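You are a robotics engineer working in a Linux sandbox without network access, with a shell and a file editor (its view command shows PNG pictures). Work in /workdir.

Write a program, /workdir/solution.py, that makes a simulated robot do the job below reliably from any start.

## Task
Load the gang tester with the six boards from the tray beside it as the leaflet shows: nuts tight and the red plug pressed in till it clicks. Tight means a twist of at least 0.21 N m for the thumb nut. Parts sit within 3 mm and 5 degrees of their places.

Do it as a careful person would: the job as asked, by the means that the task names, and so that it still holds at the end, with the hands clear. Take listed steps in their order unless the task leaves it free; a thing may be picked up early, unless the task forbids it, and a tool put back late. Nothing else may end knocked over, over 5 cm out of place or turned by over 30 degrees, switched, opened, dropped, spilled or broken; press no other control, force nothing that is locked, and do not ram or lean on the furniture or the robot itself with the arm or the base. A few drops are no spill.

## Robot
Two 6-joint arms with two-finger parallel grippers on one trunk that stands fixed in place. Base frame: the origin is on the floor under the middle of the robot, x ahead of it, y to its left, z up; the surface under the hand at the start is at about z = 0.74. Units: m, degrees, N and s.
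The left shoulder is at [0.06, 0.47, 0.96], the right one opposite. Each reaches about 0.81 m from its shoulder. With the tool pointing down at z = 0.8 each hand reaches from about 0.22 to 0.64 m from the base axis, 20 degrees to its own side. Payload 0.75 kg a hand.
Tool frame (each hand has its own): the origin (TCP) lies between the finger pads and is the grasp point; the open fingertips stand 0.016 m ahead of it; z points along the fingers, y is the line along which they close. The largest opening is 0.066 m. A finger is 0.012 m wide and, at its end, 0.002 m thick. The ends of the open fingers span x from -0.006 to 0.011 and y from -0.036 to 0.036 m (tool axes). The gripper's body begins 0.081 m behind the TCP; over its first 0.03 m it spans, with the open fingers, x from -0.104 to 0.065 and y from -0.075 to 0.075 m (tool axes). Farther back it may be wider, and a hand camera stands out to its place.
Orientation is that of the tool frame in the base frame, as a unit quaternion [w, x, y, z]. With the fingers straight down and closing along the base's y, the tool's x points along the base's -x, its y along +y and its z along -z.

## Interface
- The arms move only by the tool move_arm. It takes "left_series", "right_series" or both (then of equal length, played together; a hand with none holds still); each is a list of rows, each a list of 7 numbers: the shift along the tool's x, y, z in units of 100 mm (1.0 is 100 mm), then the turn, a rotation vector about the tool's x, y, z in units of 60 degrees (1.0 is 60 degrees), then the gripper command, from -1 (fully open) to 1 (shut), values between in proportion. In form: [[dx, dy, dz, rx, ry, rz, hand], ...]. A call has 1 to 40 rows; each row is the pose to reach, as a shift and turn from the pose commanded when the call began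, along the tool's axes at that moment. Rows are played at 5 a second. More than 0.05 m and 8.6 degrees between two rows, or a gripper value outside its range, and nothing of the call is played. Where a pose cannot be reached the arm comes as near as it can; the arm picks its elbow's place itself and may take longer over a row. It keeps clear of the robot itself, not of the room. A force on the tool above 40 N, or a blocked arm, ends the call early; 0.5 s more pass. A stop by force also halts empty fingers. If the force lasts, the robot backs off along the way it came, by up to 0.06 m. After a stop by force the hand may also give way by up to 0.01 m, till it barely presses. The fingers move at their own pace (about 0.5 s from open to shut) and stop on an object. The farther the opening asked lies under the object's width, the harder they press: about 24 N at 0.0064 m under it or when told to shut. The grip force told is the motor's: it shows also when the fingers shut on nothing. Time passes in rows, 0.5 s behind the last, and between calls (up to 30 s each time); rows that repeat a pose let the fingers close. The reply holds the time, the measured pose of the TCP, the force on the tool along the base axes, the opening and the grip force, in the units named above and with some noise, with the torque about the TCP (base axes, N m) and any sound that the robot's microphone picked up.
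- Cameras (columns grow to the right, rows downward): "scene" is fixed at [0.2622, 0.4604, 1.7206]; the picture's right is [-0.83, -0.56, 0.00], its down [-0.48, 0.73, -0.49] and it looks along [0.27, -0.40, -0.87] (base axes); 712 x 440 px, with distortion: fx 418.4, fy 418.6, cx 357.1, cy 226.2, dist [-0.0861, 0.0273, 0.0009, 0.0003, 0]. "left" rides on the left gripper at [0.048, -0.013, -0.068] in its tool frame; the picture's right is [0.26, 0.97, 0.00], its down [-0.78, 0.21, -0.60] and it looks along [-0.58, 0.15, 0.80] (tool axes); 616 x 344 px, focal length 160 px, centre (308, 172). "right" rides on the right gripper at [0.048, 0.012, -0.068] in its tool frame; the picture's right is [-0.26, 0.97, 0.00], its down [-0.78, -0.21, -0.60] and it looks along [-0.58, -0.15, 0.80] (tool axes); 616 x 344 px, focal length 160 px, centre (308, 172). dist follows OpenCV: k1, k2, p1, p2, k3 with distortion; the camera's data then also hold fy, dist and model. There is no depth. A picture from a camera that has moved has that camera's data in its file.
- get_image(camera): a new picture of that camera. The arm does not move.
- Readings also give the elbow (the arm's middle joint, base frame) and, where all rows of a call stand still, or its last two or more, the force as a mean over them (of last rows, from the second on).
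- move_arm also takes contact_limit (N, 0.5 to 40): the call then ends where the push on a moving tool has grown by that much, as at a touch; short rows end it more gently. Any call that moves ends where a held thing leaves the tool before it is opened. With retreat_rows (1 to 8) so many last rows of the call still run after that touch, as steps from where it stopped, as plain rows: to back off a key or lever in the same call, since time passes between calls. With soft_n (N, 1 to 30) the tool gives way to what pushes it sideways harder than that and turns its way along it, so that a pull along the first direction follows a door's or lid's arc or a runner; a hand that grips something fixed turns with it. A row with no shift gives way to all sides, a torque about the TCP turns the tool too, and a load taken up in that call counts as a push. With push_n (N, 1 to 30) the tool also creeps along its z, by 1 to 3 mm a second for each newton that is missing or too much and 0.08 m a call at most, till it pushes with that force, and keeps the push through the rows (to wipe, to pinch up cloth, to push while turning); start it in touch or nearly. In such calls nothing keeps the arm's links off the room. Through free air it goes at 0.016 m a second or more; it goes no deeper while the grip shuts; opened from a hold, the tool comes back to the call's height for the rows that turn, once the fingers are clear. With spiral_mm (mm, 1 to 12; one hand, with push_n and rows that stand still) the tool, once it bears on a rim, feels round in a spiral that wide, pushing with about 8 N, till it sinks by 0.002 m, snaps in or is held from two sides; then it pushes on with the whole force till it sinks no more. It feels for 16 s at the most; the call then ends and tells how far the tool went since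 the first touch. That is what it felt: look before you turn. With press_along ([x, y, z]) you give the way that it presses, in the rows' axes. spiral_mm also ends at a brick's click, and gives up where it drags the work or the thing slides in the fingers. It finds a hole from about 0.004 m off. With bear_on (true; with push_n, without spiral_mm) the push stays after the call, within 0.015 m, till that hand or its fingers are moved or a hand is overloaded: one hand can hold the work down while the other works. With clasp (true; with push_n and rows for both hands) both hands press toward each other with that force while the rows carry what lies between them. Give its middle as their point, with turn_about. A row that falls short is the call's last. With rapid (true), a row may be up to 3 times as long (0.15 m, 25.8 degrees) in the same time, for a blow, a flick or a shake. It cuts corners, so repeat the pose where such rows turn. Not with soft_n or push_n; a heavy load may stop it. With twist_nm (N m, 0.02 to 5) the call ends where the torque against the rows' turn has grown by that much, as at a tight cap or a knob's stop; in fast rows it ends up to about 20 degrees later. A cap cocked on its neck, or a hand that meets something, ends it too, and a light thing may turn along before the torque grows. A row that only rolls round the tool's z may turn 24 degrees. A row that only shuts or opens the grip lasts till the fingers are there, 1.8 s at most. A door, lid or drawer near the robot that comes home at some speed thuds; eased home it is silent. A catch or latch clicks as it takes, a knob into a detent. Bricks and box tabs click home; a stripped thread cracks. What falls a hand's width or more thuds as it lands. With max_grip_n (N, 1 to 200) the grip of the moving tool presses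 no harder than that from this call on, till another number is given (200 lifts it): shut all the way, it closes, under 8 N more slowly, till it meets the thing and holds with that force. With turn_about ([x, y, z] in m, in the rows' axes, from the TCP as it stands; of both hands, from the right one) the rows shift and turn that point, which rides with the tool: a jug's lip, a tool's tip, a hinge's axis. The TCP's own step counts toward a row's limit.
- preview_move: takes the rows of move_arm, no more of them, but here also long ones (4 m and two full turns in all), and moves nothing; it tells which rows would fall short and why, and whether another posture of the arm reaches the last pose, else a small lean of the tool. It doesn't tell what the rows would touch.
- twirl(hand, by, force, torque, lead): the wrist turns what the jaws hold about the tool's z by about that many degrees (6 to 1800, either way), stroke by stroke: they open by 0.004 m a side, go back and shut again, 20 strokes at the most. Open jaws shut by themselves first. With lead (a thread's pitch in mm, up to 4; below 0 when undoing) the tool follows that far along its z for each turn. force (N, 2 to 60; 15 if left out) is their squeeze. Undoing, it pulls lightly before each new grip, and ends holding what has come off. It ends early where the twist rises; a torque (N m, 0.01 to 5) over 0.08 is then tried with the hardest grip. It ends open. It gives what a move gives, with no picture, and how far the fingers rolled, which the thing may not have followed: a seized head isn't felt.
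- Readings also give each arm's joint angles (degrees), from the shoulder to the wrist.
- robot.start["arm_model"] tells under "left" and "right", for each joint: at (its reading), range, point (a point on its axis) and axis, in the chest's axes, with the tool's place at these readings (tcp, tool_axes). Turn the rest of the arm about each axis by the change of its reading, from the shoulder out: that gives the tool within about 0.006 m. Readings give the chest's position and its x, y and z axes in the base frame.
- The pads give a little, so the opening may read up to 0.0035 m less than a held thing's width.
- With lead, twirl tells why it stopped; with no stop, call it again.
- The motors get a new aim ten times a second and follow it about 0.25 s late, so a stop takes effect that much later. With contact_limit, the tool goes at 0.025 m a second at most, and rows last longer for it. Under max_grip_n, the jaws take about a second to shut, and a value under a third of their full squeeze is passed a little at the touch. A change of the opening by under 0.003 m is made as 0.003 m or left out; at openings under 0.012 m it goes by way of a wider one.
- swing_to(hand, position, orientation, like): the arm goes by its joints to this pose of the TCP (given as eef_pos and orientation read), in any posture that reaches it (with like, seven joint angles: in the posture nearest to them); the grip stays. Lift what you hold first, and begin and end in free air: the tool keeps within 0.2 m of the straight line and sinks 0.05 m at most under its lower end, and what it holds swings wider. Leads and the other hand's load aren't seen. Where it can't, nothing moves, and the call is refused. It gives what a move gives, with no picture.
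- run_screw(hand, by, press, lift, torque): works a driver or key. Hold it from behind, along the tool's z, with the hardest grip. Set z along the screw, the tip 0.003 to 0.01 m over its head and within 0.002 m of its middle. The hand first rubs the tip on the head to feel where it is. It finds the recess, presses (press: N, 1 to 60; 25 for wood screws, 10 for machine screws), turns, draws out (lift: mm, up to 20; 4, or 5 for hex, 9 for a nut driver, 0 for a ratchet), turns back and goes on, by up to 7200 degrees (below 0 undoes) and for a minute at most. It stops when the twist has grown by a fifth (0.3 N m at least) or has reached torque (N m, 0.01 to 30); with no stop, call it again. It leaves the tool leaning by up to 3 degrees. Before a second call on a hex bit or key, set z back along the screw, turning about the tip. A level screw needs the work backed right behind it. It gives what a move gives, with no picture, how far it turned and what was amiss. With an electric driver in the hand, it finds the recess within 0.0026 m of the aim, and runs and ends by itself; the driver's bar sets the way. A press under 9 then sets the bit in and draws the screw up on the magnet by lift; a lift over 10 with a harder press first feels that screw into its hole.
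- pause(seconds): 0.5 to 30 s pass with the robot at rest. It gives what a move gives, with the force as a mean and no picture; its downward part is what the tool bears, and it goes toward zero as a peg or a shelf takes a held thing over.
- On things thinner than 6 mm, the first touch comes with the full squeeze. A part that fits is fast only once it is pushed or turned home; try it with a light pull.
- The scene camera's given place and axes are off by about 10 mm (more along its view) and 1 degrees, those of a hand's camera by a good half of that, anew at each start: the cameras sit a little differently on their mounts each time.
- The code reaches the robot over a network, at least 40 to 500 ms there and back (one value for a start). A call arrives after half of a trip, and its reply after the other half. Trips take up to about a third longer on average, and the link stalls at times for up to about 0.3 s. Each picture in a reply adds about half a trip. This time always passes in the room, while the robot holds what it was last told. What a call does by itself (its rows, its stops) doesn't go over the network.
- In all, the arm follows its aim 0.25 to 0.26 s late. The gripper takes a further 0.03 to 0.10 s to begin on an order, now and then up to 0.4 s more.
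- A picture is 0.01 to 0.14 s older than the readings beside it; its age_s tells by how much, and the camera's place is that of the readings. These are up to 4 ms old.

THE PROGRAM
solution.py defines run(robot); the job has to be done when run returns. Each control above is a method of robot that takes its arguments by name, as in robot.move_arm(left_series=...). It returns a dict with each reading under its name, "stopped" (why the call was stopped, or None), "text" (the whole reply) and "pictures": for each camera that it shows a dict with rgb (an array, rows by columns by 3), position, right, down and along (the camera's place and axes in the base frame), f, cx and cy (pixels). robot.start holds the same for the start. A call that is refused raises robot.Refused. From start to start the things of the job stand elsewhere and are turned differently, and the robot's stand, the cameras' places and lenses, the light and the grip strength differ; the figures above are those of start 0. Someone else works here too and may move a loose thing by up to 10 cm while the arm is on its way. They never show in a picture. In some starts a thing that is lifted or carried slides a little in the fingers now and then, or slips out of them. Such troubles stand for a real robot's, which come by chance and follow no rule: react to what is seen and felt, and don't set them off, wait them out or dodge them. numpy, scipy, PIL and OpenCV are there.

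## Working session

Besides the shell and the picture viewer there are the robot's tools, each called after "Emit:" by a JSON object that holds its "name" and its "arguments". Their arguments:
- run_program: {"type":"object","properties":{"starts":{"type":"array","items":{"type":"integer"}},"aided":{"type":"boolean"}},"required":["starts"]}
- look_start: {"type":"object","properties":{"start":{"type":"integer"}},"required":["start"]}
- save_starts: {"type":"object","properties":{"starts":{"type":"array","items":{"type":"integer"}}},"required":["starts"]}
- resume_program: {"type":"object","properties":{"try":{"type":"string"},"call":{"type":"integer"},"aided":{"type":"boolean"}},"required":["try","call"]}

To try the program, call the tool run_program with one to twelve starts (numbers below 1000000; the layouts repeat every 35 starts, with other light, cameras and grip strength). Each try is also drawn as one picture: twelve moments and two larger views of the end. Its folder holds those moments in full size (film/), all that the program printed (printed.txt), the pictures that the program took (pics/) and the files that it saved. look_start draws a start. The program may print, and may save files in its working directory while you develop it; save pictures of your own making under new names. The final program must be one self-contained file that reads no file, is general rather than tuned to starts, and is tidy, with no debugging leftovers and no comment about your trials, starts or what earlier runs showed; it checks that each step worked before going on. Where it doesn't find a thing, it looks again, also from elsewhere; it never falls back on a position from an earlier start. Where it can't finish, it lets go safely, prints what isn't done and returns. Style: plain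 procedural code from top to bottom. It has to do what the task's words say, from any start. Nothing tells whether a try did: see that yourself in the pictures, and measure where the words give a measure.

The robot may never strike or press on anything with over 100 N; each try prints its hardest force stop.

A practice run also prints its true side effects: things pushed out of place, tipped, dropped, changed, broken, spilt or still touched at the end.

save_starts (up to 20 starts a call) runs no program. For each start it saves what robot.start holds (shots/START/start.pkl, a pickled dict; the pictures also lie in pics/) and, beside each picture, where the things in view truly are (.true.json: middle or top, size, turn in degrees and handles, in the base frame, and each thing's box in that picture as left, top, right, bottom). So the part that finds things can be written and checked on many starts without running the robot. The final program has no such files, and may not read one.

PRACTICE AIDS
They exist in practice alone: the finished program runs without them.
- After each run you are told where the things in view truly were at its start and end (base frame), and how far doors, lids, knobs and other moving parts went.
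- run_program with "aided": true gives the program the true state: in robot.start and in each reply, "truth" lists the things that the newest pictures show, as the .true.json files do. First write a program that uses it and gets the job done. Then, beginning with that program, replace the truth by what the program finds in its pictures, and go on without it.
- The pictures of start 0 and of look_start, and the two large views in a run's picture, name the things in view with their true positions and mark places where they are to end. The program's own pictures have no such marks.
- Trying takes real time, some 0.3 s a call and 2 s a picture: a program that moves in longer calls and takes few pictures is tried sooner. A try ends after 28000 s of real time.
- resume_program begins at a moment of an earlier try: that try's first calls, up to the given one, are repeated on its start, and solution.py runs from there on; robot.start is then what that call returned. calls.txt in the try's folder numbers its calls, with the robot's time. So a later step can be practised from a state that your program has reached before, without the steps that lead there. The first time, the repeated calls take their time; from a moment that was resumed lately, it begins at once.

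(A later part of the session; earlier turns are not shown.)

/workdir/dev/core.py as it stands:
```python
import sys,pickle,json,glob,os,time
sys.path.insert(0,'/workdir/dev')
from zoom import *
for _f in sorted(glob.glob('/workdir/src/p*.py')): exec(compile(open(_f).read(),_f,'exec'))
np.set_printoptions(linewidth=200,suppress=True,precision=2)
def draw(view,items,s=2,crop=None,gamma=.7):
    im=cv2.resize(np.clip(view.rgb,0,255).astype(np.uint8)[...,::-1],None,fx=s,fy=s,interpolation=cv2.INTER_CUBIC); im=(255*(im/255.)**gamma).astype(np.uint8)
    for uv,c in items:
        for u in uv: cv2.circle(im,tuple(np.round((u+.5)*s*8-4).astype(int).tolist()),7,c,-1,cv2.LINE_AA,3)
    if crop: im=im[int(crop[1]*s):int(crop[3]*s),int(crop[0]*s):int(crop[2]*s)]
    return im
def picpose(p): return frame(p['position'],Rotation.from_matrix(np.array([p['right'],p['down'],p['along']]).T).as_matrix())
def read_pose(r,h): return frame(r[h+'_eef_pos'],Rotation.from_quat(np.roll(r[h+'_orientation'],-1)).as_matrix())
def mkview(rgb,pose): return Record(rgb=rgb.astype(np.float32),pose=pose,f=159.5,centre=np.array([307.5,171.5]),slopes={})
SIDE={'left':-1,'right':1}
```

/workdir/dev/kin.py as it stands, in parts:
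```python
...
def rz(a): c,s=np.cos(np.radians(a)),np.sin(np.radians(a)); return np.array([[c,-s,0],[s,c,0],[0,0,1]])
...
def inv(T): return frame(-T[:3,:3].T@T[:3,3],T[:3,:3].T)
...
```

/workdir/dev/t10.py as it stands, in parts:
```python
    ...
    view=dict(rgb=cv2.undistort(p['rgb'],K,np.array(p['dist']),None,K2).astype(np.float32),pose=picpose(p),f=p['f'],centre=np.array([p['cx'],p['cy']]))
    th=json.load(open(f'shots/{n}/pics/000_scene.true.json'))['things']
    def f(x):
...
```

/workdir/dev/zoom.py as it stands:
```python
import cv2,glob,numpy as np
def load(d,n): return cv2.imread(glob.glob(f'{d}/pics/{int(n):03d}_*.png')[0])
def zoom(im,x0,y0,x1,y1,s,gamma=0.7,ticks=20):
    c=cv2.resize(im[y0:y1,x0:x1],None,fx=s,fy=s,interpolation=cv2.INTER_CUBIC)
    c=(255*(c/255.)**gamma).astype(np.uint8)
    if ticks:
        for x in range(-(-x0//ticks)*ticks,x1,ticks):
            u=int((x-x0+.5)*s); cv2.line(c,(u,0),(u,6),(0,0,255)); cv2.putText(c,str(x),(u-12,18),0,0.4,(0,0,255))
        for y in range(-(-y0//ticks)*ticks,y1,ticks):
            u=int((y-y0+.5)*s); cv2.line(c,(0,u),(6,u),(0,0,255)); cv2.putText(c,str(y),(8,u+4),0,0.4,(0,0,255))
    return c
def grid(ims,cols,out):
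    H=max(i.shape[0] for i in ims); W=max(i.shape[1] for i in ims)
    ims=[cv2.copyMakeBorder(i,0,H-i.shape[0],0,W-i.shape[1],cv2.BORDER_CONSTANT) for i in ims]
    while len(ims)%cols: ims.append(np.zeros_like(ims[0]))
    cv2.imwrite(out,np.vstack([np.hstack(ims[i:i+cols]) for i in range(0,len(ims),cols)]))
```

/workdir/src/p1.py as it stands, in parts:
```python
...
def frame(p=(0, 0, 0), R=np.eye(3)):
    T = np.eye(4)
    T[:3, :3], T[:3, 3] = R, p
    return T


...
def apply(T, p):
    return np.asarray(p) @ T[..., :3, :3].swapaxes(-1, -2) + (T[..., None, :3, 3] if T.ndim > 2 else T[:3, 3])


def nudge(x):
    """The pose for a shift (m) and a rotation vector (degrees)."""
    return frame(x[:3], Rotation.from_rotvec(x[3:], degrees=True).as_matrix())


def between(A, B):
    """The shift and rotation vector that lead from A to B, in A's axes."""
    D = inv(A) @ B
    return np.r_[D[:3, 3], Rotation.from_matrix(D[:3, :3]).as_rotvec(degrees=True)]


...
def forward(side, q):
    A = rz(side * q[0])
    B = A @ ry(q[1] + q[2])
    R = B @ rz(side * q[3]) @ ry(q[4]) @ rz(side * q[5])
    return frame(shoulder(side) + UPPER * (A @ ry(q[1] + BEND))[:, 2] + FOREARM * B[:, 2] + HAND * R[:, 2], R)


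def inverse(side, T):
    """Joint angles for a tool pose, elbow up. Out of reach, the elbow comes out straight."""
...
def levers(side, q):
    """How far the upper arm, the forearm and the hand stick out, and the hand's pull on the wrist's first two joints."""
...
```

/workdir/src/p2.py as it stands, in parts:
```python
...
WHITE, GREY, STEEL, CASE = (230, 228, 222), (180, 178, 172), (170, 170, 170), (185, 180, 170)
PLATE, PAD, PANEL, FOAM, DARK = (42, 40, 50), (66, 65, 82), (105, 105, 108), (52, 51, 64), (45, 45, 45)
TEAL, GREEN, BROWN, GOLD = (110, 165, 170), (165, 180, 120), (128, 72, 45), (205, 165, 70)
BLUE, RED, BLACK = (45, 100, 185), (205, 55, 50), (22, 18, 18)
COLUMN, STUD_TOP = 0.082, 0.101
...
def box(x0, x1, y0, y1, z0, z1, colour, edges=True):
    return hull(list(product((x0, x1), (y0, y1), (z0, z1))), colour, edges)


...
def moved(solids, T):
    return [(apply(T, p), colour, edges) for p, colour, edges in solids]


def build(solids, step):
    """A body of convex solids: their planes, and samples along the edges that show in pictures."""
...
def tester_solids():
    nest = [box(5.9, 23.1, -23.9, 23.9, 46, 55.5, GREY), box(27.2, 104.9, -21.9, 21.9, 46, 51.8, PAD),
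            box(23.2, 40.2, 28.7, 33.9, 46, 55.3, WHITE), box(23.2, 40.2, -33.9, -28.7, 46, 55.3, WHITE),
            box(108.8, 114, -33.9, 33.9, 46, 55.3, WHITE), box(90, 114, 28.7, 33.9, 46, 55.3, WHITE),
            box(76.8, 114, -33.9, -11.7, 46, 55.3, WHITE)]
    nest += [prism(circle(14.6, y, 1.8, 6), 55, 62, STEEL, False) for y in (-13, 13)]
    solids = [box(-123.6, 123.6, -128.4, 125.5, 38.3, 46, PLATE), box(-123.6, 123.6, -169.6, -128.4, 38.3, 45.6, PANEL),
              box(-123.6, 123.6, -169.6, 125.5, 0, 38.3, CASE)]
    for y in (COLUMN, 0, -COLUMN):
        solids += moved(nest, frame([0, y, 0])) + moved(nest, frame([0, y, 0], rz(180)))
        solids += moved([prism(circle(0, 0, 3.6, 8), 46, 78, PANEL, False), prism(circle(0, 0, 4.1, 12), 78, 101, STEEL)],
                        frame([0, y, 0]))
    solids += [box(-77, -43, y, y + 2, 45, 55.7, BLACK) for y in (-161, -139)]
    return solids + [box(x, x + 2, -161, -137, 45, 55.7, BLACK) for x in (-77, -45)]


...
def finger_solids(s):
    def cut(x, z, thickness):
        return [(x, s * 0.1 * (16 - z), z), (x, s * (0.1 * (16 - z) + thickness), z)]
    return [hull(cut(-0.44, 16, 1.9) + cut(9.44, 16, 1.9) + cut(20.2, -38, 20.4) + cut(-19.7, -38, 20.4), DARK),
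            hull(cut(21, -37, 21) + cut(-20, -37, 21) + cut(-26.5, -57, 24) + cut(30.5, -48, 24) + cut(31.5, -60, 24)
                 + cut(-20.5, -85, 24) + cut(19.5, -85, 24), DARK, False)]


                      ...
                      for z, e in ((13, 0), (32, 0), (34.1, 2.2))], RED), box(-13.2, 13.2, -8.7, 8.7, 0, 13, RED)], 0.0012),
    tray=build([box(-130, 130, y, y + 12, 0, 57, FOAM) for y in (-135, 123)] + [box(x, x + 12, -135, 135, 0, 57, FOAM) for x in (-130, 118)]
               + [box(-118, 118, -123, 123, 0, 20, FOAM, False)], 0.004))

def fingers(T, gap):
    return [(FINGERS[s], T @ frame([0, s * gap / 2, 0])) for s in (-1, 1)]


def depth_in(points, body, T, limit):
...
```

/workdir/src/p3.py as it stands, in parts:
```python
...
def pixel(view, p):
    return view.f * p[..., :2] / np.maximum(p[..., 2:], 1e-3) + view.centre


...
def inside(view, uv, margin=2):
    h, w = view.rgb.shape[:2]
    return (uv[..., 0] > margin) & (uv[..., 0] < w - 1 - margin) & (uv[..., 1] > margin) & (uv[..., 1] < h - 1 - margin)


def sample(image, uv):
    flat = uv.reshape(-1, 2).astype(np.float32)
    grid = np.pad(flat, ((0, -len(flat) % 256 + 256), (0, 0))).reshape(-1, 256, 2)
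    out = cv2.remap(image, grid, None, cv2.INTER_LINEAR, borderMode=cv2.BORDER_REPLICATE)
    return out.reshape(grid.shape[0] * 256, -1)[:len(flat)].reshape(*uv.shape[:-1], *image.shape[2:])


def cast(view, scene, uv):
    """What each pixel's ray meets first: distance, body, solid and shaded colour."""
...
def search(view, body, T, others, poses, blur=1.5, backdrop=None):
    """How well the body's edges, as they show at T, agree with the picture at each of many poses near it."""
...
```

```bash
cd /workdir; cat > src/p4.py <<'EOF'


# ---------------------------------------------------------------- where a hand truly is

# An arm's errors: joint offsets, sag, gains, the base against the tester, the fingers against the wrist.
ERROR = np.r_[[2.5] * 6, 0, 0.5, 0.5, 0.5, 0.5, 0, [0.015] * 6, 0.03, 0.03, 0.008, 0.7, 0.7, 3, [0.0015] * 3, [0.5] * 3]
DRIFT = np.r_[[0.1, 0.12, 0.15, 0.2, 0.2, 0.2], np.zeros(24)]
OPEN = build(moved(finger_solids(1), frame([0, 0.033, 0])) + moved(finger_solids(-1), frame([0, -0.033, 0])), 0.001)
FIXED = [(TESTER, np.eye(4)), (TABLE, np.eye(4))]


def slack(arm, q, error):
    upper, fore, _, twist, tilt = levers(arm.side, q)
    return error[:6] + error[6:12] * [0, upper + fore, fore, twist, tilt, 0] + error[12:18] * (q - [35, 40, 60, 0, 60, 0])


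def locate(arm, q=None, error=None):
    """The true pose of the fingers at these readings of the joints."""
    q, error = arm.q if q is None else q, arm.error if error is None else error
    return nudge(error[18:24]) @ arm.base @ forward(arm.side, q + slack(arm, q, error)) @ nudge(error[24:])


def joints(arm, T):
    """The readings at which the fingers truly have this pose."""
    q = inverse(arm.side, inv(nudge(arm.error[18:24]) @ arm.base) @ T @ inv(nudge(arm.error[24:])))
    return q - slack(arm, q - arm.error[:6], arm.error)


def snap(arm):
    """A picture from the hand's camera, its colours evened out by those of the table."""
    picture = arm.robot.get_image(camera=arm.name)['pictures'][arm.name]
    rgb = picture['rgb'].astype(np.float32)
    r, g, b = rgb.transpose(2, 0, 1)
    table = (g > 1.2 * r) & (b > 1.2 * r) & (np.abs(b - 1.03 * g) < 0.2 * g) & (g > 60)
    if table.sum() > 5000:
        arm.balance = (TEAL / np.median(rgb[table], 0)).astype(np.float32)
    axes = Rotation.from_matrix(np.transpose([picture['right'], picture['down'], picture['along']])).as_matrix()
    return Record(rgb=rgb * arm.balance, f=picture['f'], centre=np.array([picture['cx'], picture['cy']]) - 0.5, slopes={},
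                  q=arm.q, gap=arm.gap, pose=inv(forward(arm.side, arm.q)) @ frame(picture['position'], axes))


def find_fingers(view):
    """Fit the open fingers to a picture whose pose is the camera's given place on the hand."""
    T, backdrop = np.eye(4), (150, 170, 170)
    for step, blur in ((0.004, 3), (0.0015, 1.5)):
        poses = [frame(step * np.array(d)) @ T for d in product(range(-4, 5), repeat=3)]
        T = poses[search(view, OPEN, T, [], poses, blur, backdrop).argmax()]
    found = fit(view, OPEN, T, [], [0.01] * 3 + [0.15] * 3, (4, 3, 2, 2), np.eye(4), backdrop)
    return found.share, inv(found.pose) @ view.pose


def learn(arm, view, things=()):
    """Place the picture by the tester in it, and correct the arm's errors by that. Tells whether the tester showed."""
    T = locate(arm, view.q)
    view.pose = T @ arm.eye
    others = [(TABLE, np.eye(4))] + fingers(T, view.gap) + list(things)
    H = np.transpose([between(np.eye(4), T @ inv(locate(arm, view.q, arm.error + d))) for d in 1e-4 * np.eye(len(ERROR))]) / 1e-4
    arm.doubt += np.diag((DRIFT * min(1, 0.2 + np.abs(view.q - arm.seen_at).max() / 30)) ** 2)
    arm.seen_at = view.q
    spread = H @ arm.doubt @ H.T
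    starts = [np.eye(4)]
    if np.trace(spread[3:, 3:]) > 1:
        poses = np.array([nudge(x) for x in np.random.default_rng(0).multivariate_normal(np.zeros(6), spread, 4000)])
        starts = poses[np.argsort(-search(view, TESTER, np.eye(4), others, poses, 2.5))[:5]]
    found = max((fit(view, TESTER, S, others, [0.02] * 3 + [4] * 3, (5, 3, 2, 2)) for S in starts), key=lambda f: f.share)
    if found.share < 0.5 or found.count < 100:
        return False
    noise = np.linalg.inv(found.info * 150 / found.count + np.diag([1e2] * 3 + [1e-3] * 3))
    gain = arm.doubt @ H.T @ np.linalg.inv(spread + noise)
    arm.error = arm.error + gain @ between(np.eye(4), found.pose)
    arm.doubt = arm.doubt - gain @ H @ arm.doubt
    view.pose = locate(arm, view.q) @ arm.eye
    return True
EOF
cat > dev/t17.py <<'EOF'
exec(open('/workdir/dev/core.py').read())
class Fake:
    def get_image(s,camera): return s.r
ofit=fit; LAST=[]
def fit(*a,**k):
    f=ofit(*a,**k); LAST.append(f); return f
for n in(2,6,9,15):
    L=[l for l in pickle.load(open(f'runs/009_start{n}/log.pkl','rb')) if l['kind']=='pic']
    for h in SIDE:
        rb=Fake(); arm=Record(robot=rb,name=h,side=SIDE[h],base=frame([-.56,.03,-.74]),error=np.zeros(30),doubt=np.diag(ERROR**2),seen_at=np.zeros(6),gap=.066,balance=np.ones(3,np.float32))
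        vs=[]
        for l in L:
            if l['h']==h: rb.r=l['r']; arm.q=inverse(arm.side,read_pose(l['last'],h)); vs.append(snap(arm))
        sh,arm.eye=max((find_fingers(v) for v in vs[:3]),key=lambda a:a[0]); print(n,h,sh)
        for v in vs:
            t0=time.time(); A=locate(arm,v.q); LAST.clear(); ok=learn(arm,v); B=locate(arm,v.q); f=max(LAST,key=lambda f:f.share)
            print('  ',A[:3,3],ok,len(LAST),round(f.share,2),f.count,'innov',between(A,inv(f.pose)@A)*[1e3,1e3,1e3,1,1,1],'left',between(B,inv(f.pose)@A)[:3]*1e3,round(time.time()-t0,2))
        print(arm.error[:6],arm.error[6:12],arm.error[12:18]*100,arm.error[18:]*np.tile([1e3,1e3,1e3,1,1,1],2))
EOF
python dev/t17.py
```

```text
2 left 0.7579365079365079
   [-0.14  0.18  0.25] True 5 0.89 1190 innov [-0.33 -5.36  1.33 -1.02 -1.57  2.19] left [ 0.69 -0.4  -0.24] 0.98
   [0.01 0.32 0.13] True 5 0.7 627 innov [-4.02 -6.9  -2.93  0.62  0.23 -0.37] left [-0.04 -0.09 -0.38] 0.86
   [0.04 0.09 0.15] True 5 0.77 753 innov [ 0.14 -0.75  1.63  0.04 -0.17  0.27] left [ 0.02 -0.    0.03] 0.79
   [-0.23  0.04  0.08] True 1 0.68 382 innov [ 8.44  7.34 -6.02  0.35 -5.47  0.53] left [ 4.02  6.26 -1.74] 0.04
   [-0.23  0.04  0.1 ] True 5 0.75 692 innov [ 2.11  0.38  7.81 -2.72 -2.43 -0.91] left [-0.7  -0.47  1.79] 0.83
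   [-0.11  0.32  0.13] True 1 0.87 206 innov [-2.5  -0.23 -8.35 -0.55  0.43 -0.02] left [-0.18  1.08 -5.09] 0.11
   [-0.21  0.43  0.26] True 1 0.64 344 innov [0.22 4.21 1.11 0.41 0.97 0.01] left [-1.2   2.83 -1.56] 0.15
[-1.26 -1.34  0.13  2.07  0.5  -3.99] [ 0.    0.19  0.26  0.21 -0.28  0.  ] [-0.05  0.71  0.54 -0.7   0.36  0.16] [ -1.48   1.54 -11.61   0.64   1.18  -0.18   0.77  -0.67  -1.59   0.32  -0.63   0.16]
2 right 0.9523809523809523
   [-0.14 -0.17  0.25] True 5 0.92 1138 innov [-0.93  6.05  3.17 -0.05 -1.47  1.09] left [ 0.08  0.07 -0.13] 0.74
   [-0.06 -0.37  0.21] True 5 0.84 1153 innov [ 1.07 -1.67 -0.24  0.06  0.1   0.47] left [-0.03 -0.02 -0.  ] 1.02
   [-0.11 -0.34  0.11] True 1 0.8 153 innov [ 2.3   0.21  5.32  1.18  0.23 -0.54] left [1.57 1.17 2.72] 0.04
   [ 0.1  -0.31  0.09] True 5 0.8 331 innov [ 0.71  0.33 -2.57 -0.33  0.17  0.25] left [-0.03  0.46 -0.82] 1.14
   [ 0.04 -0.09  0.15] True 1 0.75 902 innov [-0.94  0.11  1.26 -0.06  0.   -0.04] left [-0.13  0.07  0.03] 0.13
   [ 0.04 -0.01  0.15] True 1 0.8 873 innov [-0.43  0.18  0.87 -0.04 -0.39 -0.23] left [ 0.13 -0.15  0.23] 0.13
   [-0.06 -0.09  0.13] True 1 0.81 1073 innov [ 0.13 -0.4  -1.33 -0.26  0.15  0.1 ] left [-0.05 -0.27 -0.27] 0.12
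   [-0.23  0.02  0.08] True 1 0.92 236 innov [-4.43  2.69  6.2   0.8   3.21  0.1 ] left [-4.19  5.25  0.63] 0.03
   [-0.23  0.02  0.09] True 1 0.82 737 innov [ 0.46  1.6  -4.05 -1.08  0.74 -0.1 ] left [ 0.85 -0.16 -1.49] 0.14
   [ 0.01 -0.01  0.15] True 1 0.85 1135 innov [ 0.95  1.32  0.06 -0.53  0.23  0.01] left [-0.01 -0.22 -0.1 ] 0.12
   [ 0.04 -0.01  0.16] True 1 0.81 912 innov [-0.45 -0.39  0.67  0.1  -0.04 -0.19] left [-0.04  0.01  0.04] 0.1
   [-0.06 -0.16  0.11] True 1 0.83 624 innov [ 0.75  0.13 -1.07  0.09 -0.   -0.01] left [ 0.05  0.05 -0.2 ] 0.13
   [-0.23 -0.37  0.25] True 1 0.77 407 innov [ 1.47  0.53 -2.4   0.21 -0.42 -0.07] left [ 1.8   0.16 -1.48] 0.15
[-0.7   1.16  0.06  1.09  1.4   0.04] [ 0.   -0.25 -0.21  0.11  0.32  0.  ] [ 0.21 -0.36 -0.43 -0.1   0.96 -0.02] [ 6.83  4.33  8.15  0.44 -0.87  0.44 -0.83 -0.81  0.25 -0.43  0.5   0.01]
6 left 0.7391304347826086
   [-0.14  0.18  0.25] True 5 0.92 1224 innov [-0.82 -5.    1.16 -0.83 -1.56 -2.63] left [ 0.1  -0.11  0.01] 0.91
   [0.01 0.33 0.13] True 5 0.71 567 innov [ 0.18  1.08 -0.46  0.19 -0.01  0.04] left [-0.05  0.   -0.12] 0.93
   [0.04 0.09 0.16] True 5 0.82 794 innov [-0.87  0.67 -0.51 -0.15  0.05 -0.15] left [ 0.   -0.05  0.08] 0.92
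   [-0.23  0.04  0.08] True 1 0.68 486 innov [ 0.23  1.73  1.29 -0.53 -0.2  -0.18] left [0.23 0.01 0.79] 0.05
   [-0.23  0.04  0.09] True 5 0.79 609 innov [-1.19 -0.22  0.07  0.04 -0.07 -0.08] left [-0.15  0.01  0.17] 0.88
   [-0.11  0.31  0.13] True 1 0.83 229 innov [ 3.28 -4.   -7.37 -2.42  0.4  -1.07] left [ 2.7  -2.37 -7.  ] 0.11
   [-0.21  0.43  0.25] True 1 0.89 546 innov [-0.92  2.77  0.6   0.5   0.03  0.29] left [-1.12  1.65  0.16] 0.18
[-0.22 -0.26 -0.25  1.32  0.92  1.47] [ 0.    0.08 -0.01  0.04  0.1   0.  ] [-0.13  0.27  0.31 -0.26 -0.03  0.06] [ 4.11  1.82 -1.78 -0.04  0.23  0.05 -0.74 -0.47 -0.21  0.05 -0.19 -0.06]
6 right 0.9755102040816327
   [-0.14 -0.17  0.25] True 5 0.91 1035 innov [-0.67  0.93 -2.45  4.26  0.37  2.06] left [ 0.69  0.99 -0.07] 0.85
   [-0.05 -0.37  0.22] True 5 0.81 1105 innov [-9.79  2.82 -4.   -0.43  0.43  1.58] left [-0.15 -0.   -0.26] 1.15
   [-0.11 -0.34  0.11] True 1 0.72 130 innov [ 1.67  0.58  2.32  0.88 -0.03 -0.39] left [1.39 1.14 1.57] 0.02
   [ 0.1  -0.31  0.1 ] True 5 0.77 353 innov [ 0.74  1.83 -2.21 -0.19  0.09 -0.05] left [ 0.23  0.53 -0.69] 1.03
   [ 0.04 -0.09  0.15] True 1 0.79 933 innov [-0.79  0.69  1.61  0.01 -0.15  0.09] left [-0.02  0.2   0.12] 0.13
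   [ 0.04 -0.01  0.15] True 1 0.8 906 innov [-0.6   0.97  0.67 -0.05 -0.36  0.05] left [0.06 0.05 0.09] 0.13
   [-0.06 -0.09  0.13] True 1 0.78 1104 innov [-0.22 -1.01 -1.31 -0.05  0.12  0.09] left [-0.07 -0.23 -0.14] 0.13
   [-0.24  0.02  0.08] False 1 0.25 16 innov [ 3.24  1.47 -3.95  0.77 -1.05  0.24] left [ 3.24  1.47 -3.95] 0.02
   [-0.24  0.03  0.1 ] True 1 0.74 825 innov [-2.52  0.44  0.68  0.13 -0.51 -0.11] left [-0.24 -0.01  0.32] 0.2
   [ 0.   -0.01  0.15] True 1 0.78 1174 innov [-1.2   0.61  0.44  0.04 -0.12  0.13] left [-0.1   0.08  0.07] 0.18
   [ 0.04 -0.01  0.16] True 1 0.79 795 innov [ 0.29 -0.82  0.48  0.23  0.06 -0.09] left [-0.03  0.05  0.01] 0.13
   [-0.06 -0.15  0.11] True 1 0.8 669 innov [-0.36  0.63 -0.85  0.01 -0.07 -0.02] left [-0.02  0.06 -0.15] 0.16
   [-0.23 -0.36  0.26] True 1 0.77 362 innov [ 1.62 -0.01  2.33 -0.02 -0.36 -0.17] left [ 0.96 -0.16  1.77] 0.14
[-1.16  0.04 -0.55  4.48 -0.69 -2.51] [ 0.   -0.06 -0.12  0.07 -0.1   0.  ] [ 0.03 -0.18 -0.3  -0.16 -0.32 -0.02] [-2.39 -4.53 -0.35  0.59  0.36 -0.42 -0.91 -0.18  0.09  0.34  0.11 -0.1 ]
9 left 0.8244897959183674
   [-0.14  0.18  0.25] True 5 0.94 1145 innov [ 3.99 -6.73  4.64  2.21 -1.37  2.17] left [ 0.35 -0.34 -0.4 ] 0.92
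   [0.01 0.33 0.13] True 5 0.77 440 innov [ 0.41  3.05 -0.15  0.13  0.32  0.26] left [-0.19  0.07 -0.18] 0.84
   [0.05 0.09 0.16] True 5 0.88 766 innov [-3.51 -1.39 -2.46 -0.1  -0.12 -0.27] left [-0.01 -0.04  0.06] 0.88
   [-0.23  0.04  0.08] True 1 0.94 233 innov [-0.49  0.61  4.31  0.26  2.47  0.04] left [-2.61 -1.13 -0.91] 0.03
   [-0.23  0.04  0.08] True 5 0.87 631 innov [-1.54  1.52 -5.98  1.07  1.8  -0.33] left [ 0.52  0.5  -1.16] 0.91
   [-0.11  0.31  0.13] False 1 0.35 40 innov [-1.58 -3.11  5.51  1.43  1.88 -0.86] left [-1.58 -3.11  5.51] 0.04
   [-0.21  0.43  0.25] False 1 0.77 66 innov [-24.47  10.96  24.1    3.56   2.02   2.19] left [-24.47  10.96  24.1 ] 0.15
[-0.46  1.33 -0.97 -2.06  3.04 -0.9 ] [ 0.   -0.16 -0.19  0.18  0.43  0.  ] [-0.81 -0.65 -0.44 -0.39 -0.08  0.11] [  2.18 -13.11   5.52  -0.45  -1.08  -0.8   -0.76   0.51  -0.51  -0.33   0.52   0.03]
9 right 1.0
   [-0.14 -0.17  0.25] True 5 0.93 1062 innov [ 1.89 -1.05  0.1  -0.25  1.16 -1.04] left [-0.33 -0.16  0.04] 0.75
   [-0.06 -0.37  0.22] True 5 0.85 1199 innov [-1.42 -0.81 -0.4  -0.27  0.01 -0.51] left [-0.1  -0.04 -0.1 ] 0.83
   [-0.11 -0.34  0.11] True 1 0.77 110 innov [-1.87 -1.32  3.56  0.44  0.97  0.41] left [-1.89  0.31  0.93] 0.03
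   [ 0.1 -0.3  0.1] True 5 0.82 283 innov [ 1.79 -0.25 -3.93 -0.05  0.3  -0.09] left [ 0.2   0.45 -0.74] 0.86
   [ 0.04 -0.08  0.15] True 1 0.82 938 innov [-0.59 -1.09  2.84 -0.18 -0.04 -0.15] left [ 0.02 -0.19 -0.06] 0.12
   [0.04 0.   0.16] True 1 0.81 909 innov [-0.35 -0.63  0.51  0.02 -0.14 -0.06] left [ 0.04 -0.11  0.11] 0.15
   [-0.06 -0.08  0.13] True 1 0.81 1074 innov [-0.27  0.12 -0.77 -0.13  0.11  0.18] left [-0.11 -0.1  -0.07] 0.17
   [-0.23  0.03  0.08] False 1 0.89 97 innov [-2.37 -2.79  7.95  0.08  1.78 -0.08] left [-2.37 -2.79  7.95] 0.03
   [-0.23  0.03  0.09] True 1 0.78 824 innov [-1.32 -0.16  1.2   0.22 -0.26 -0.05] left [-0.22 -0.01  0.34] 0.18
   [-0.    0.    0.15] True 1 0.83 1134 innov [-1.24  0.18 -0.48  0.04 -0.15  0.01] left [-0.06  0.03  0.03] 0.12
   [0.04 0.   0.16] True 1 0.8 784 innov [ 0.06 -0.59  0.09  0.1  -0.23 -0.17] left [ 0.2  -0.05 -0.07] 0.1
   [-0.06 -0.15  0.11] True 1 0.83 577 innov [-0.97  0.07 -0.55  0.24 -0.07  0.05] left [-0.06  0.12 -0.29] 0.15
   [-0.23 -0.37  0.25] True 1 0.84 233 innov [-18.07   0.72 -10.48   0.04   4.47  -0.21] left [-15.66   0.65  -7.67] 0.15
[ 0.46  0.71 -0.02 -1.5  -1.05 -0.19] [ 0.   -0.31 -0.1   0.01  0.02  0.  ] [-0.12 -0.02 -0.43 -0.05  0.55  0.01] [-0.47  1.28  1.55  0.31 -0.01 -0.14 -0.63 -0.03  0.3  -0.    0.13 -0.01]
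15 left 0.7777777777777778
   [-0.14  0.18  0.25] True 5 0.89 1135 innov [ 0.52 -0.07 -0.57 -0.52  0.86 -0.43] left [-0.2  -0.03  0.08] 1.02
   [0.01 0.32 0.14] True 5 0.72 548 innov [-0.86 -0.6  -0.88  0.44 -0.04  0.09] left [ 0.02 -0.05 -0.25] 1.09
   [0.04 0.08 0.16] True 5 0.83 813 innov [-1.1   1.34  0.34 -0.05  0.27 -0.08] left [-0.04  0.02 -0.08] 1.06
   [-0.23  0.03  0.08] True 1 0.7 390 innov [-4.06 -0.76  6.55 -0.2   3.41 -0.12] left [-3.99 -2.67  2.5 ] 0.06
   [-0.23  0.03  0.09] True 5 0.8 603 innov [-1.25  1.27 -4.72  1.03  1.85  0.31] left [ 0.56  0.42 -1.36] 0.92
   [-0.11  0.31  0.12] True 1 0.88 139 innov [ 3.78 -2.58 -9.29 -2.5   1.   -1.03] left [ 2.96 -1.41 -9.38] 0.11
   [-0.21  0.43  0.25] True 1 0.8 306 innov [ 0.64  3.42 -4.35  0.02 -0.12  0.24] left [ 0.67  2.37 -3.52] 0.19
[-0.13  0.42 -0.76  0.27  0.24  0.28] [ 0.    0.09 -0.13 -0.05  0.27  0.  ] [0.07 0.54 0.55 0.39 0.14 0.16] [-0.13 -2.77  2.86 -0.42 -0.64 -0.09 -1.09  0.47 -0.09 -0.23  0.49 -0.01]
15 right 1.0
   [-0.14 -0.17  0.25] True 5 0.91 999 innov [ 2.47 -6.21 -2.44  0.24  2.77  0.9 ] left [-0.76  0.03 -0.08] 1.01
   [-0.06 -0.37  0.22] True 5 0.79 1144 innov [ 0.46  0.86 -0.28 -0.26  0.04  0.75] left [ 0.01  0.01 -0.11] 1.04
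   [-0.11 -0.34  0.11] True 1 0.73 161 innov [ 0.72  0.89  4.95  1.28  0.1  -0.55] left [1.81 1.55 2.88] 0.03
   [ 0.1 -0.3  0.1] True 5 0.77 396 innov [ 0.93 -1.04 -5.88 -0.05  0.49  0.03] left [ 0.23  0.88 -1.47] 1.01
   [ 0.03 -0.08  0.15] True 1 0.78 928 innov [-0.48 -0.21  4.26 -0.25 -0.   -0.19] left [-0.04 -0.12 -0.02] 0.18
   [0.03 0.01 0.16] True 1 0.8 891 innov [-0.13 -0.31  0.7   0.11 -0.46 -0.22] left [ 0.24 -0.14  0.32] 0.18
   [-0.06 -0.08  0.13] True 1 0.77 1094 innov [ 0.53 -0.65 -1.27 -0.24  0.09  0.16] left [-0.   -0.33 -0.28] 0.18
   [-0.24  0.03  0.08] True 1 0.67 110 innov [-4.39 -1.89  7.37 -0.49  3.04  0.13] left [-4.57 -0.2   2.35] 0.03
   [-0.23  0.03  0.09] True 1 0.79 716 innov [ 0.79  0.94 -2.29 -0.88  0.38  0.24] left [ 0.5   0.22 -0.86] 0.2
   [-0.    0.    0.15] True 1 0.82 1159 innov [-0.18  1.69 -0.52 -0.33  0.08  0.22] left [-0.02 -0.08 -0.06] 0.17
   [0.04 0.01 0.16] True 1 0.8 878 innov [-0.33  0.02  0.61  0.1  -0.06 -0.12] left [-0.02  0.05  0.05] 0.16
   [-0.06 -0.15  0.11] True 1 0.81 643 innov [-0.17  0.09 -1.24  0.22  0.03 -0.14] left [-0.08  0.08 -0.35] 0.19
   [-0.23 -0.37  0.25] True 1 0.79 515 innov [ 1.07  1.32 -1.84  0.1  -0.5   0.15] left [ 1.71  0.76 -0.9 ] 0.19
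[ 0.04  1.14  0.46 -0.51 -3.13  1.35] [ 0.   -0.33 -0.19  0.08  0.08  0.  ] [ 0.2  -0.27 -0.59 -0.07  0.64  0.02] [-4.22  2.86  7.08  0.24 -0.93  0.06 -0.63 -0.14 -0.51 -0.08  0.14  0.05]
```

```bash
cd /workdir; python - <<'EOF'
s=open('src/p2.py').read()
s=s.replace("box(-123.6, 123.6, -169.6, 125.5, 0, 38.3, CASE)]","box(-123.6, 123.6, -169.6, 125.5, 0, 38.3, CASE, False)]")
open('src/p2.py','w').write(s)
s=open('src/p4.py').read()
s=s.replace("found.count < 100","found.count < 350")
open('src/p4.py','w').write(s)
EOF
cat >> dev/core.py <<'EOF'
def ortho(view,T,z,x0,x1,y0,y1,res=.0005,gamma=.6,tick=.02):
    xs=np.arange(x1,x0,-res); ys=np.arange(y1,y0,-res); X,Y=np.meshgrid(xs,ys,indexing='ij')
    uv=pixel(view,apply(inv(view.pose)@T,np.c_[X.ravel(),Y.ravel(),np.full(X.size,z)])).reshape(*X.shape,2).astype(np.float32)
    im=cv2.remap(view.rgb,uv[...,0],uv[...,1],cv2.INTER_CUBIC); im=(255*(np.clip(im,0,255)/255)**gamma).astype(np.uint8)[...,::-1].copy()
    for x in np.arange(np.ceil(x0/tick),x1/tick)*tick:
        u=int((x1-x)/res); cv2.line(im,(0,u),(8,u),(0,0,255)); cv2.putText(im,'%d'%round(x*1e3),(10,u+4),0,.35,(0,0,255))
    for y in np.arange(np.ceil(y0/tick),y1/tick)*tick:
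        u=int((y1-y)/res); cv2.line(im,(u,0),(u,8),(0,0,255)); cv2.putText(im,'%d'%round(y*1e3),(u-10,20),0,.35,(0,0,255))
    return im
def truths(n):
    th=json.load(open(f'shots/{n}/pics/000_scene.true.json'))['things']; return th
EOF
cat > dev/t18.py <<'EOF'
exec(open('/workdir/dev/core.py').read())
class Fake:
    def get_image(s,camera): return s.r
OUT={}
for n in(2,6,9,15):
    L=[l for l in pickle.load(open(f'runs/009_start{n}/log.pkl','rb')) if l['kind']=='pic']
    for h in SIDE:
        rb=Fake(); arm=Record(robot=rb,name=h,side=SIDE[h],base=frame([-.56,.03,-.74]),error=np.zeros(30),doubt=np.diag(ERROR**2),seen_at=np.zeros(6),gap=.066,balance=np.ones(3,np.float32))
        vs=[]
        for l in L:
            if l['h']==h: rb.r=l['r']; arm.q=inverse(arm.side,read_pose(l['last'],h)); vs.append(snap(arm))
        sh,arm.eye=max((find_fingers(v) for v in vs[:3]),key=lambda a:a[0])
        print([learn(arm,v) for v in vs])
        for v in vs: v.pose=locate(arm,v.q)@arm.eye; v.hand=locate(arm,v.q); v.slopes={}
        OUT[n,h]=vs
pickle.dump(OUT,open('dev/views.pkl','wb'))
EOF
python dev/t18.py; python - <<'EOF'
exec(open('/workdir/dev/core.py').read())
V=pickle.load(open('dev/views.pkl','rb')); ims=[]
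print(truths(2)[0])
for n,k in((2,1),(9,5)):
    b=[t for t in truths(n) if 'board' in t['name']]; c=np.mean([t['centre'] for t in b],0); yaw=np.mean([t['yaw'] for t in b])+90
    T=frame([c[0]-.56,c[1]+.03,0],rz(yaw)); print(len(b),c,yaw,[apply(inv(T),np.array(t['centre'])-[.56,-.03,.74])*1e3 for t in b])
    for z in(.057,.035): ims.append(ortho(V[n,'left'][k],T,z,-.16,.16,-.16,.16,.0005))
grid(ims,2,'v/a.png')
EOF
```

```text
[True, True, True, False, True, False, False]
[True, True, False, False, True, True, True, False, True, True, True, True, True]
[True, True, True, False, True, False, True]
[True, True, False, True, True, True, True, False, True, True, True, True, False]
[True, True, True, False, True, False, False]
[True, True, False, False, True, True, True, False, True, True, True, True, False]
[True, True, True, False, True, False, False]
[True, True, False, True, True, True, True, False, True, True, True, True, True]
{'name': 'untested board', 'centre': [0.487, 0.367, 0.777], 'size': [0.056, 0.084, 0.01], 'yaw': -79.0, 'tilt': 0, 'foot_top_z': [0.772, 0.782], 'box': [282, 168, 303, 184]}
6 [0.45 0.28 0.78] 11.0 [array([51.31, 73.56, 37.  ]), array([52.3 ,  0.02, 37.  ]), array([ 52.3 , -73.33,  37.  ]), array([-52.63,  73.39,  37.  ]), array([-51.64,  -0.15,  37.  ]), array([-51.64, -73.5 ,  37.  ])]
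6 [0.48 0.31 0.78] -25.0 [array([51.76, 74.34, 37.  ]), array([51.98,  0.52, 37.  ]), array([ 52.2 , -73.31,  37.  ]), array([-52.51,  73.16,  37.  ]), array([-52.29,  -0.66,  37.  ]), array([-51.16, -74.06,  37.  ])]
```

View /workdir/v/a.png

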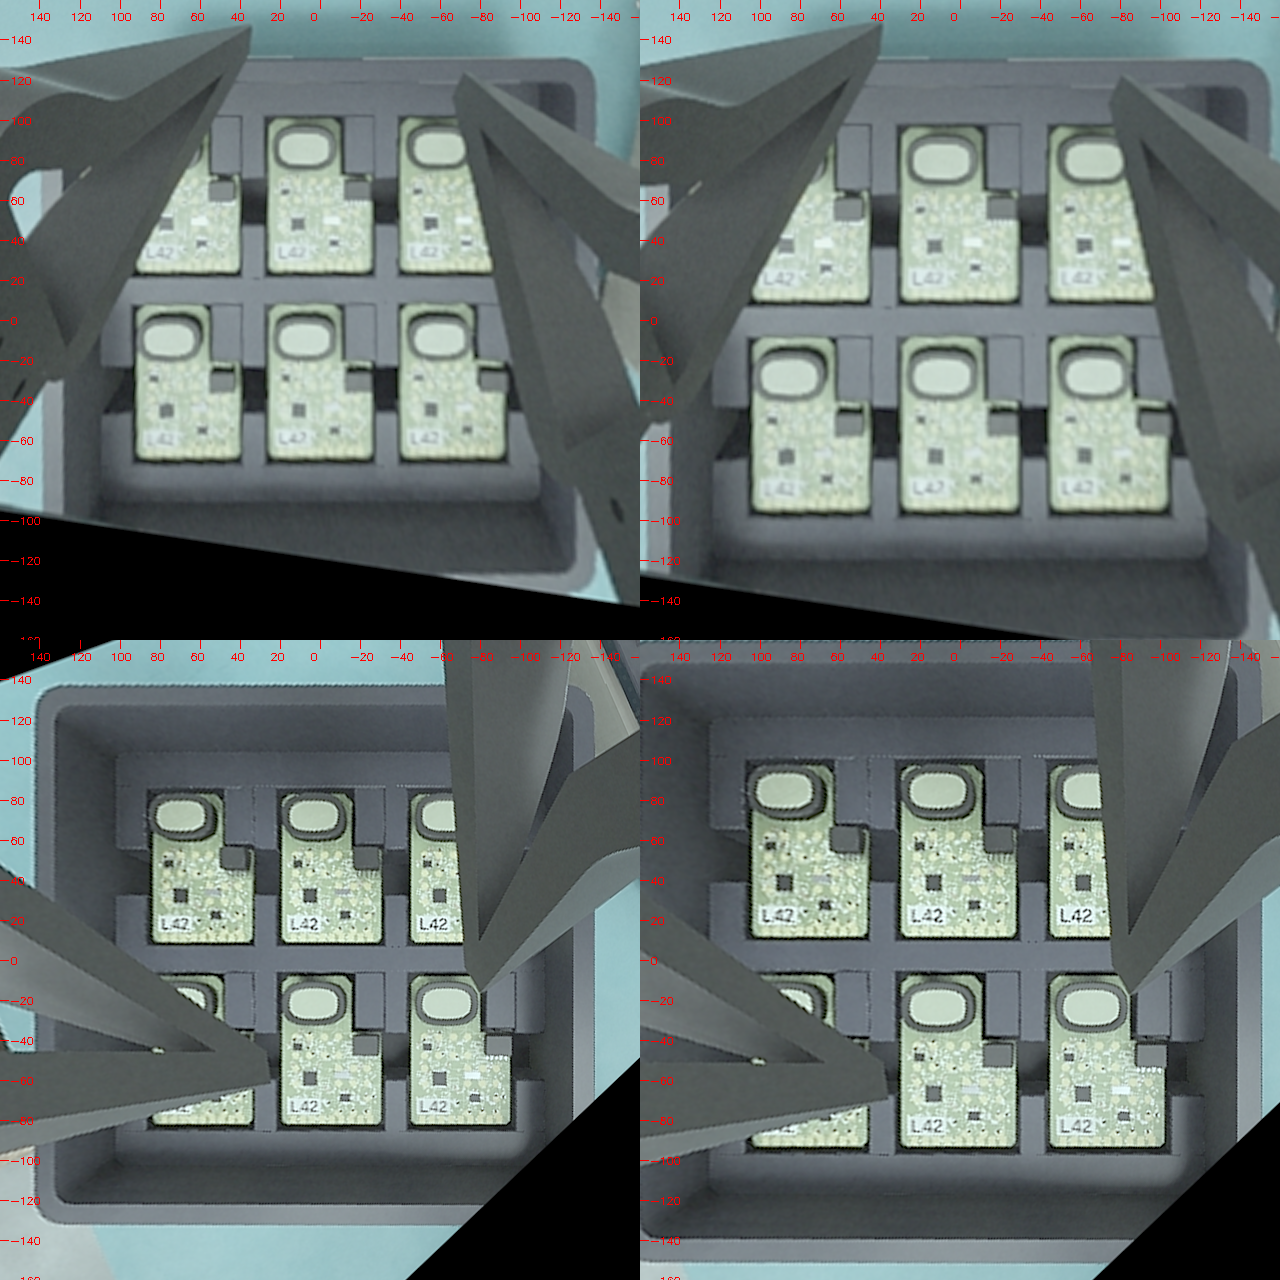

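```bash
cd /workdir; python - <<'EOF'
s=open('src/p2.py').read()
a=s.index("    tray=build("); b=s.index("\n\n\ndef fingers")
s=s[:a]+"""    tray=build([box(-131, 131, y, y + 10, 0, 57, RIM) for y in (-139, 129)] + [box(x, x + 10, -139, 139, 0, 57, RIM) for x in (-131, 121)]
               + [box(x0, x1, -129, 129, 0, z, FOAM, False) for x0, x1, z in ((-121, -65, 34), (-39, 39, 34), (65, 121, 34), (-65, 65, 22))],
               0.004))"""+s[b:]
s=s.replace("BLUE, RED, BLACK = (45, 100, 185), (205, 55, 50), (22, 18, 18)","BLUE, RED, BLACK, RIM = (45, 100, 185), (205, 55, 50), (22, 18, 18), (75, 72, 85)")
open('src/p2.py','w').write(s)
EOF
python - <<'EOF'
exec(open('/workdir/dev/core.py').read())
V=pickle.load(open('dev/views.pkl','rb'))
import collections
for (n,h),vs in V.items():
    out=collections.defaultdict(list)
    for v in vs[:2]:
        for t in truths(n):
            c=np.array(t['centre'])-[.56,-.03,.74]; p=c+np.c_[np.random.uniform(-.009,.009,(60,2)),np.full(60,t['size'][2]*.35)]
            uv=pixel(v,apply(inv(v.pose),p)); ok=inside(v,uv)&(cast(v,fingers(v.hand,.066),uv)[1]<0)
            if ok.mean()>.9: out[t['name']].append(np.median(sample(v.rgb,uv),0))
    print(n,h,{k:(np.min(x,0).astype(int).tolist(),np.max(x,0).astype(int).tolist()) for k,x in out.items()})
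for n in range(25): print(n,[(t['name'][-4:],round(t['yaw'])) for t in truths(n) if 'board' not in t['name']])
EOF
```

```text
2 left {'probe head': ([116, 90, 66], [122, 134, 135]), 'untested board': ([150, 172, 140], [166, 189, 170])}
2 right {'probe head': ([105, 77, 53], [138, 124, 107]), 'untested board': ([160, 177, 144], [177, 197, 171]), 'clamp bar': ([61, 122, 189], [67, 126, 194]), 'thumb nut': ([53, 59, 54], [70, 72, 60])}
6 left {'untested board': ([138, 160, 128], [174, 198, 177]), 'probe head': ([107, 82, 59], [129, 143, 133]), 'clamp bar': ([110, 124, 123], [110, 124, 123])}
6 right {'probe head': ([102, 77, 53], [145, 137, 115]), 'untested board': ([162, 186, 152], [171, 196, 164]), 'clamp bar': ([60, 119, 184], [68, 127, 196]), 'thumb nut': ([57, 63, 52], [60, 63, 60])}
9 left {'untested board': ([138, 159, 121], [193, 218, 187]), 'probe head': ([114, 85, 60], [120, 92, 66])}
9 right {'probe head': ([92, 68, 47], [130, 112, 91]), 'untested board': ([169, 193, 151], [174, 196, 159]), 'clamp bar': ([59, 115, 183], [66, 125, 194]), 'thumb nut': ([52, 56, 53], [55, 60, 57])}
15 left {'untested board': ([141, 166, 142], [163, 186, 170]), 'probe head': ([107, 88, 67], [120, 101, 75]), 'clamp bar': ([83, 97, 103], [83, 97, 103])}
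15 right {'probe head': ([106, 84, 60], [135, 125, 107]), 'untested board': ([167, 189, 160], [169, 192, 162]), 'clamp bar': ([58, 109, 166], [66, 132, 188]), 'thumb nut': ([55, 63, 62], [64, 69, 63])}
0 [('head', -77), ('head', -109), ('head', -58), ('head', -86), ('head', -85), ('head', -94), (' bar', -92), (' bar', -95), (' bar', -92), (' nut', -94)]
1 [('head', -56), ('head', -90), ('head', -69), ('head', -82), ('head', -111), ('head', -76), (' bar', -95), (' bar', -90), (' bar', -90), (' nut', -107)]
2 [('head', -87), ('head', -91), ('head', -87), ('head', -100), ('head', -86), ('head', -93), (' bar', -106), (' bar', -98), (' bar', -97), (' nut', -97)]
3 [('head', -109), ('head', -107), ('head', -119), ('head', -96), ('head', -61), ('head', -93), (' bar', -97), (' bar', -87), (' bar', -85), (' nut', -96)]
4 [('head', -53), ('head', -88), ('head', -90), ('head', -91), ('head', -108), ('head', -112), (' bar', -89), (' bar', -89), (' bar', -75), (' nut', -91)]
5 [('head', -58), ('head', -62), ('head', -70), ('head', -76), ('head', -89), ('head', -91), (' bar', -99), (' bar', -78), (' bar', -99), (' nut', -81)]
6 [('head', -87), ('head', -118), ('head', -83), ('head', -110), ('head', -90), ('head', -103), (' bar', -89), (' bar', -86), (' bar', -84), (' nut', -105)]
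7 [('head', -66), ('head', -87), ('head', -88), ('head', -75), ('head', -90), ('head', -85), (' bar', -89), (' bar', -91), (' bar', -90), (' nut', -89)]
8 [('head', -117), ('head', -103), ('head', -104), ('head', -71), ('head', -108), ('head', -85), (' bar', -98), (' bar', -92), (' bar', -92), (' nut', -92)]
9 [('head', -102), ('head', -126), ('head', -75), ('head', -94), ('head', -84), ('head', -118), (' bar', -77), (' bar', -94), (' bar', -84), (' nut', -79)]
10 [('head', -100), ('head', -76), ('head', -84), ('head', -111), ('head', -89), ('head', -91), (' bar', -89), (' bar', -88), (' bar', -82), (' nut', -72)]
11 [('head', -108), ('head', -100), ('head', -74), ('head', -103), ('head', -108), ('head', -105), (' bar', -90), (' bar', -81), (' bar', -84), (' nut', -101)]
12 [('head', -69), ('head', -97), ('head', -86), ('head', -111), ('head', -75), ('head', -93), (' bar', -94), (' bar', -79), (' bar', -98), (' nut', -77)]
13 [('head', -74), ('head', -102), ('head', -54), ('head', -97), ('head', -83), ('head', -96), (' bar', -101), (' bar', -92), (' bar', -91), (' nut', -74)]
14 [('head', -82), ('head', -121), ('head', -97), ('head', -115), ('head', -89), ('head', -80), (' bar', -83), (' bar', -104), (' bar', -84), (' nut', -95)]
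15 [('head', -88), ('head', -108), ('head', -75), ('head', -104), ('head', -81), ('head', -88), (' bar', -90), (' bar', -98), (' bar', -90), (' nut', -89)]
16 [('head', -55), ('head', -84), ('head', -88), ('head', -96), ('head', -85), ('head', -87), (' bar', -85), (' bar', -90), (' bar', -87), (' nut', -86)]
17 [('head', -121), ('head', -121), ('head', -89), ('head', -105), ('head', -93), ('head', -97), (' bar', -81), (' bar', -95), (' bar', -88), (' nut', -105)]
18 [('head', -60), ('head', -91), ('head', -78), ('head', -98), ('head', -95), ('head', -64), (' bar', -100), (' bar', -90), (' bar', -85), (' nut', -95)]
19 [('head', -86), ('head', -75), ('head', -69), ('head', -88), ('head', -64), ('head', -65), (' bar', -94), (' bar', -90), (' bar', -102), (' nut', -94)]
20 [('head', -47), ('head', -113), ('head', -93), ('head', -94), ('head', -83), ('head', -106), (' bar', -93), (' bar', -83), (' bar', -83), (' nut', -101)]
21 [('head', -78), ('head', -113), ('head', -63), ('head', -92), ('head', -97), ('head', -90), (' bar', -84), (' bar', -93), (' bar', -91), (' nut', -100)]
22 [('head', -96), ('head', -113), ('head', -121), ('head', -87), ('head', -89), ('head', -114), (' bar', -82), (' bar', -105), (' bar', -81), (' nut', -84)]
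23 [('head', -77), ('head', -64), ('head', -109), ('head', -79), ('head', -83), ('head', -92), (' bar', -62), (' bar', -91), (' bar', -113), (' nut', -106)]
24 [('head', -74), ('head', -104), ('head', -83), ('head', -79), ('head', -91), ('head', -94), (' bar', -100), (' bar', -92), (' bar', -86), (' nut', -81)]
```

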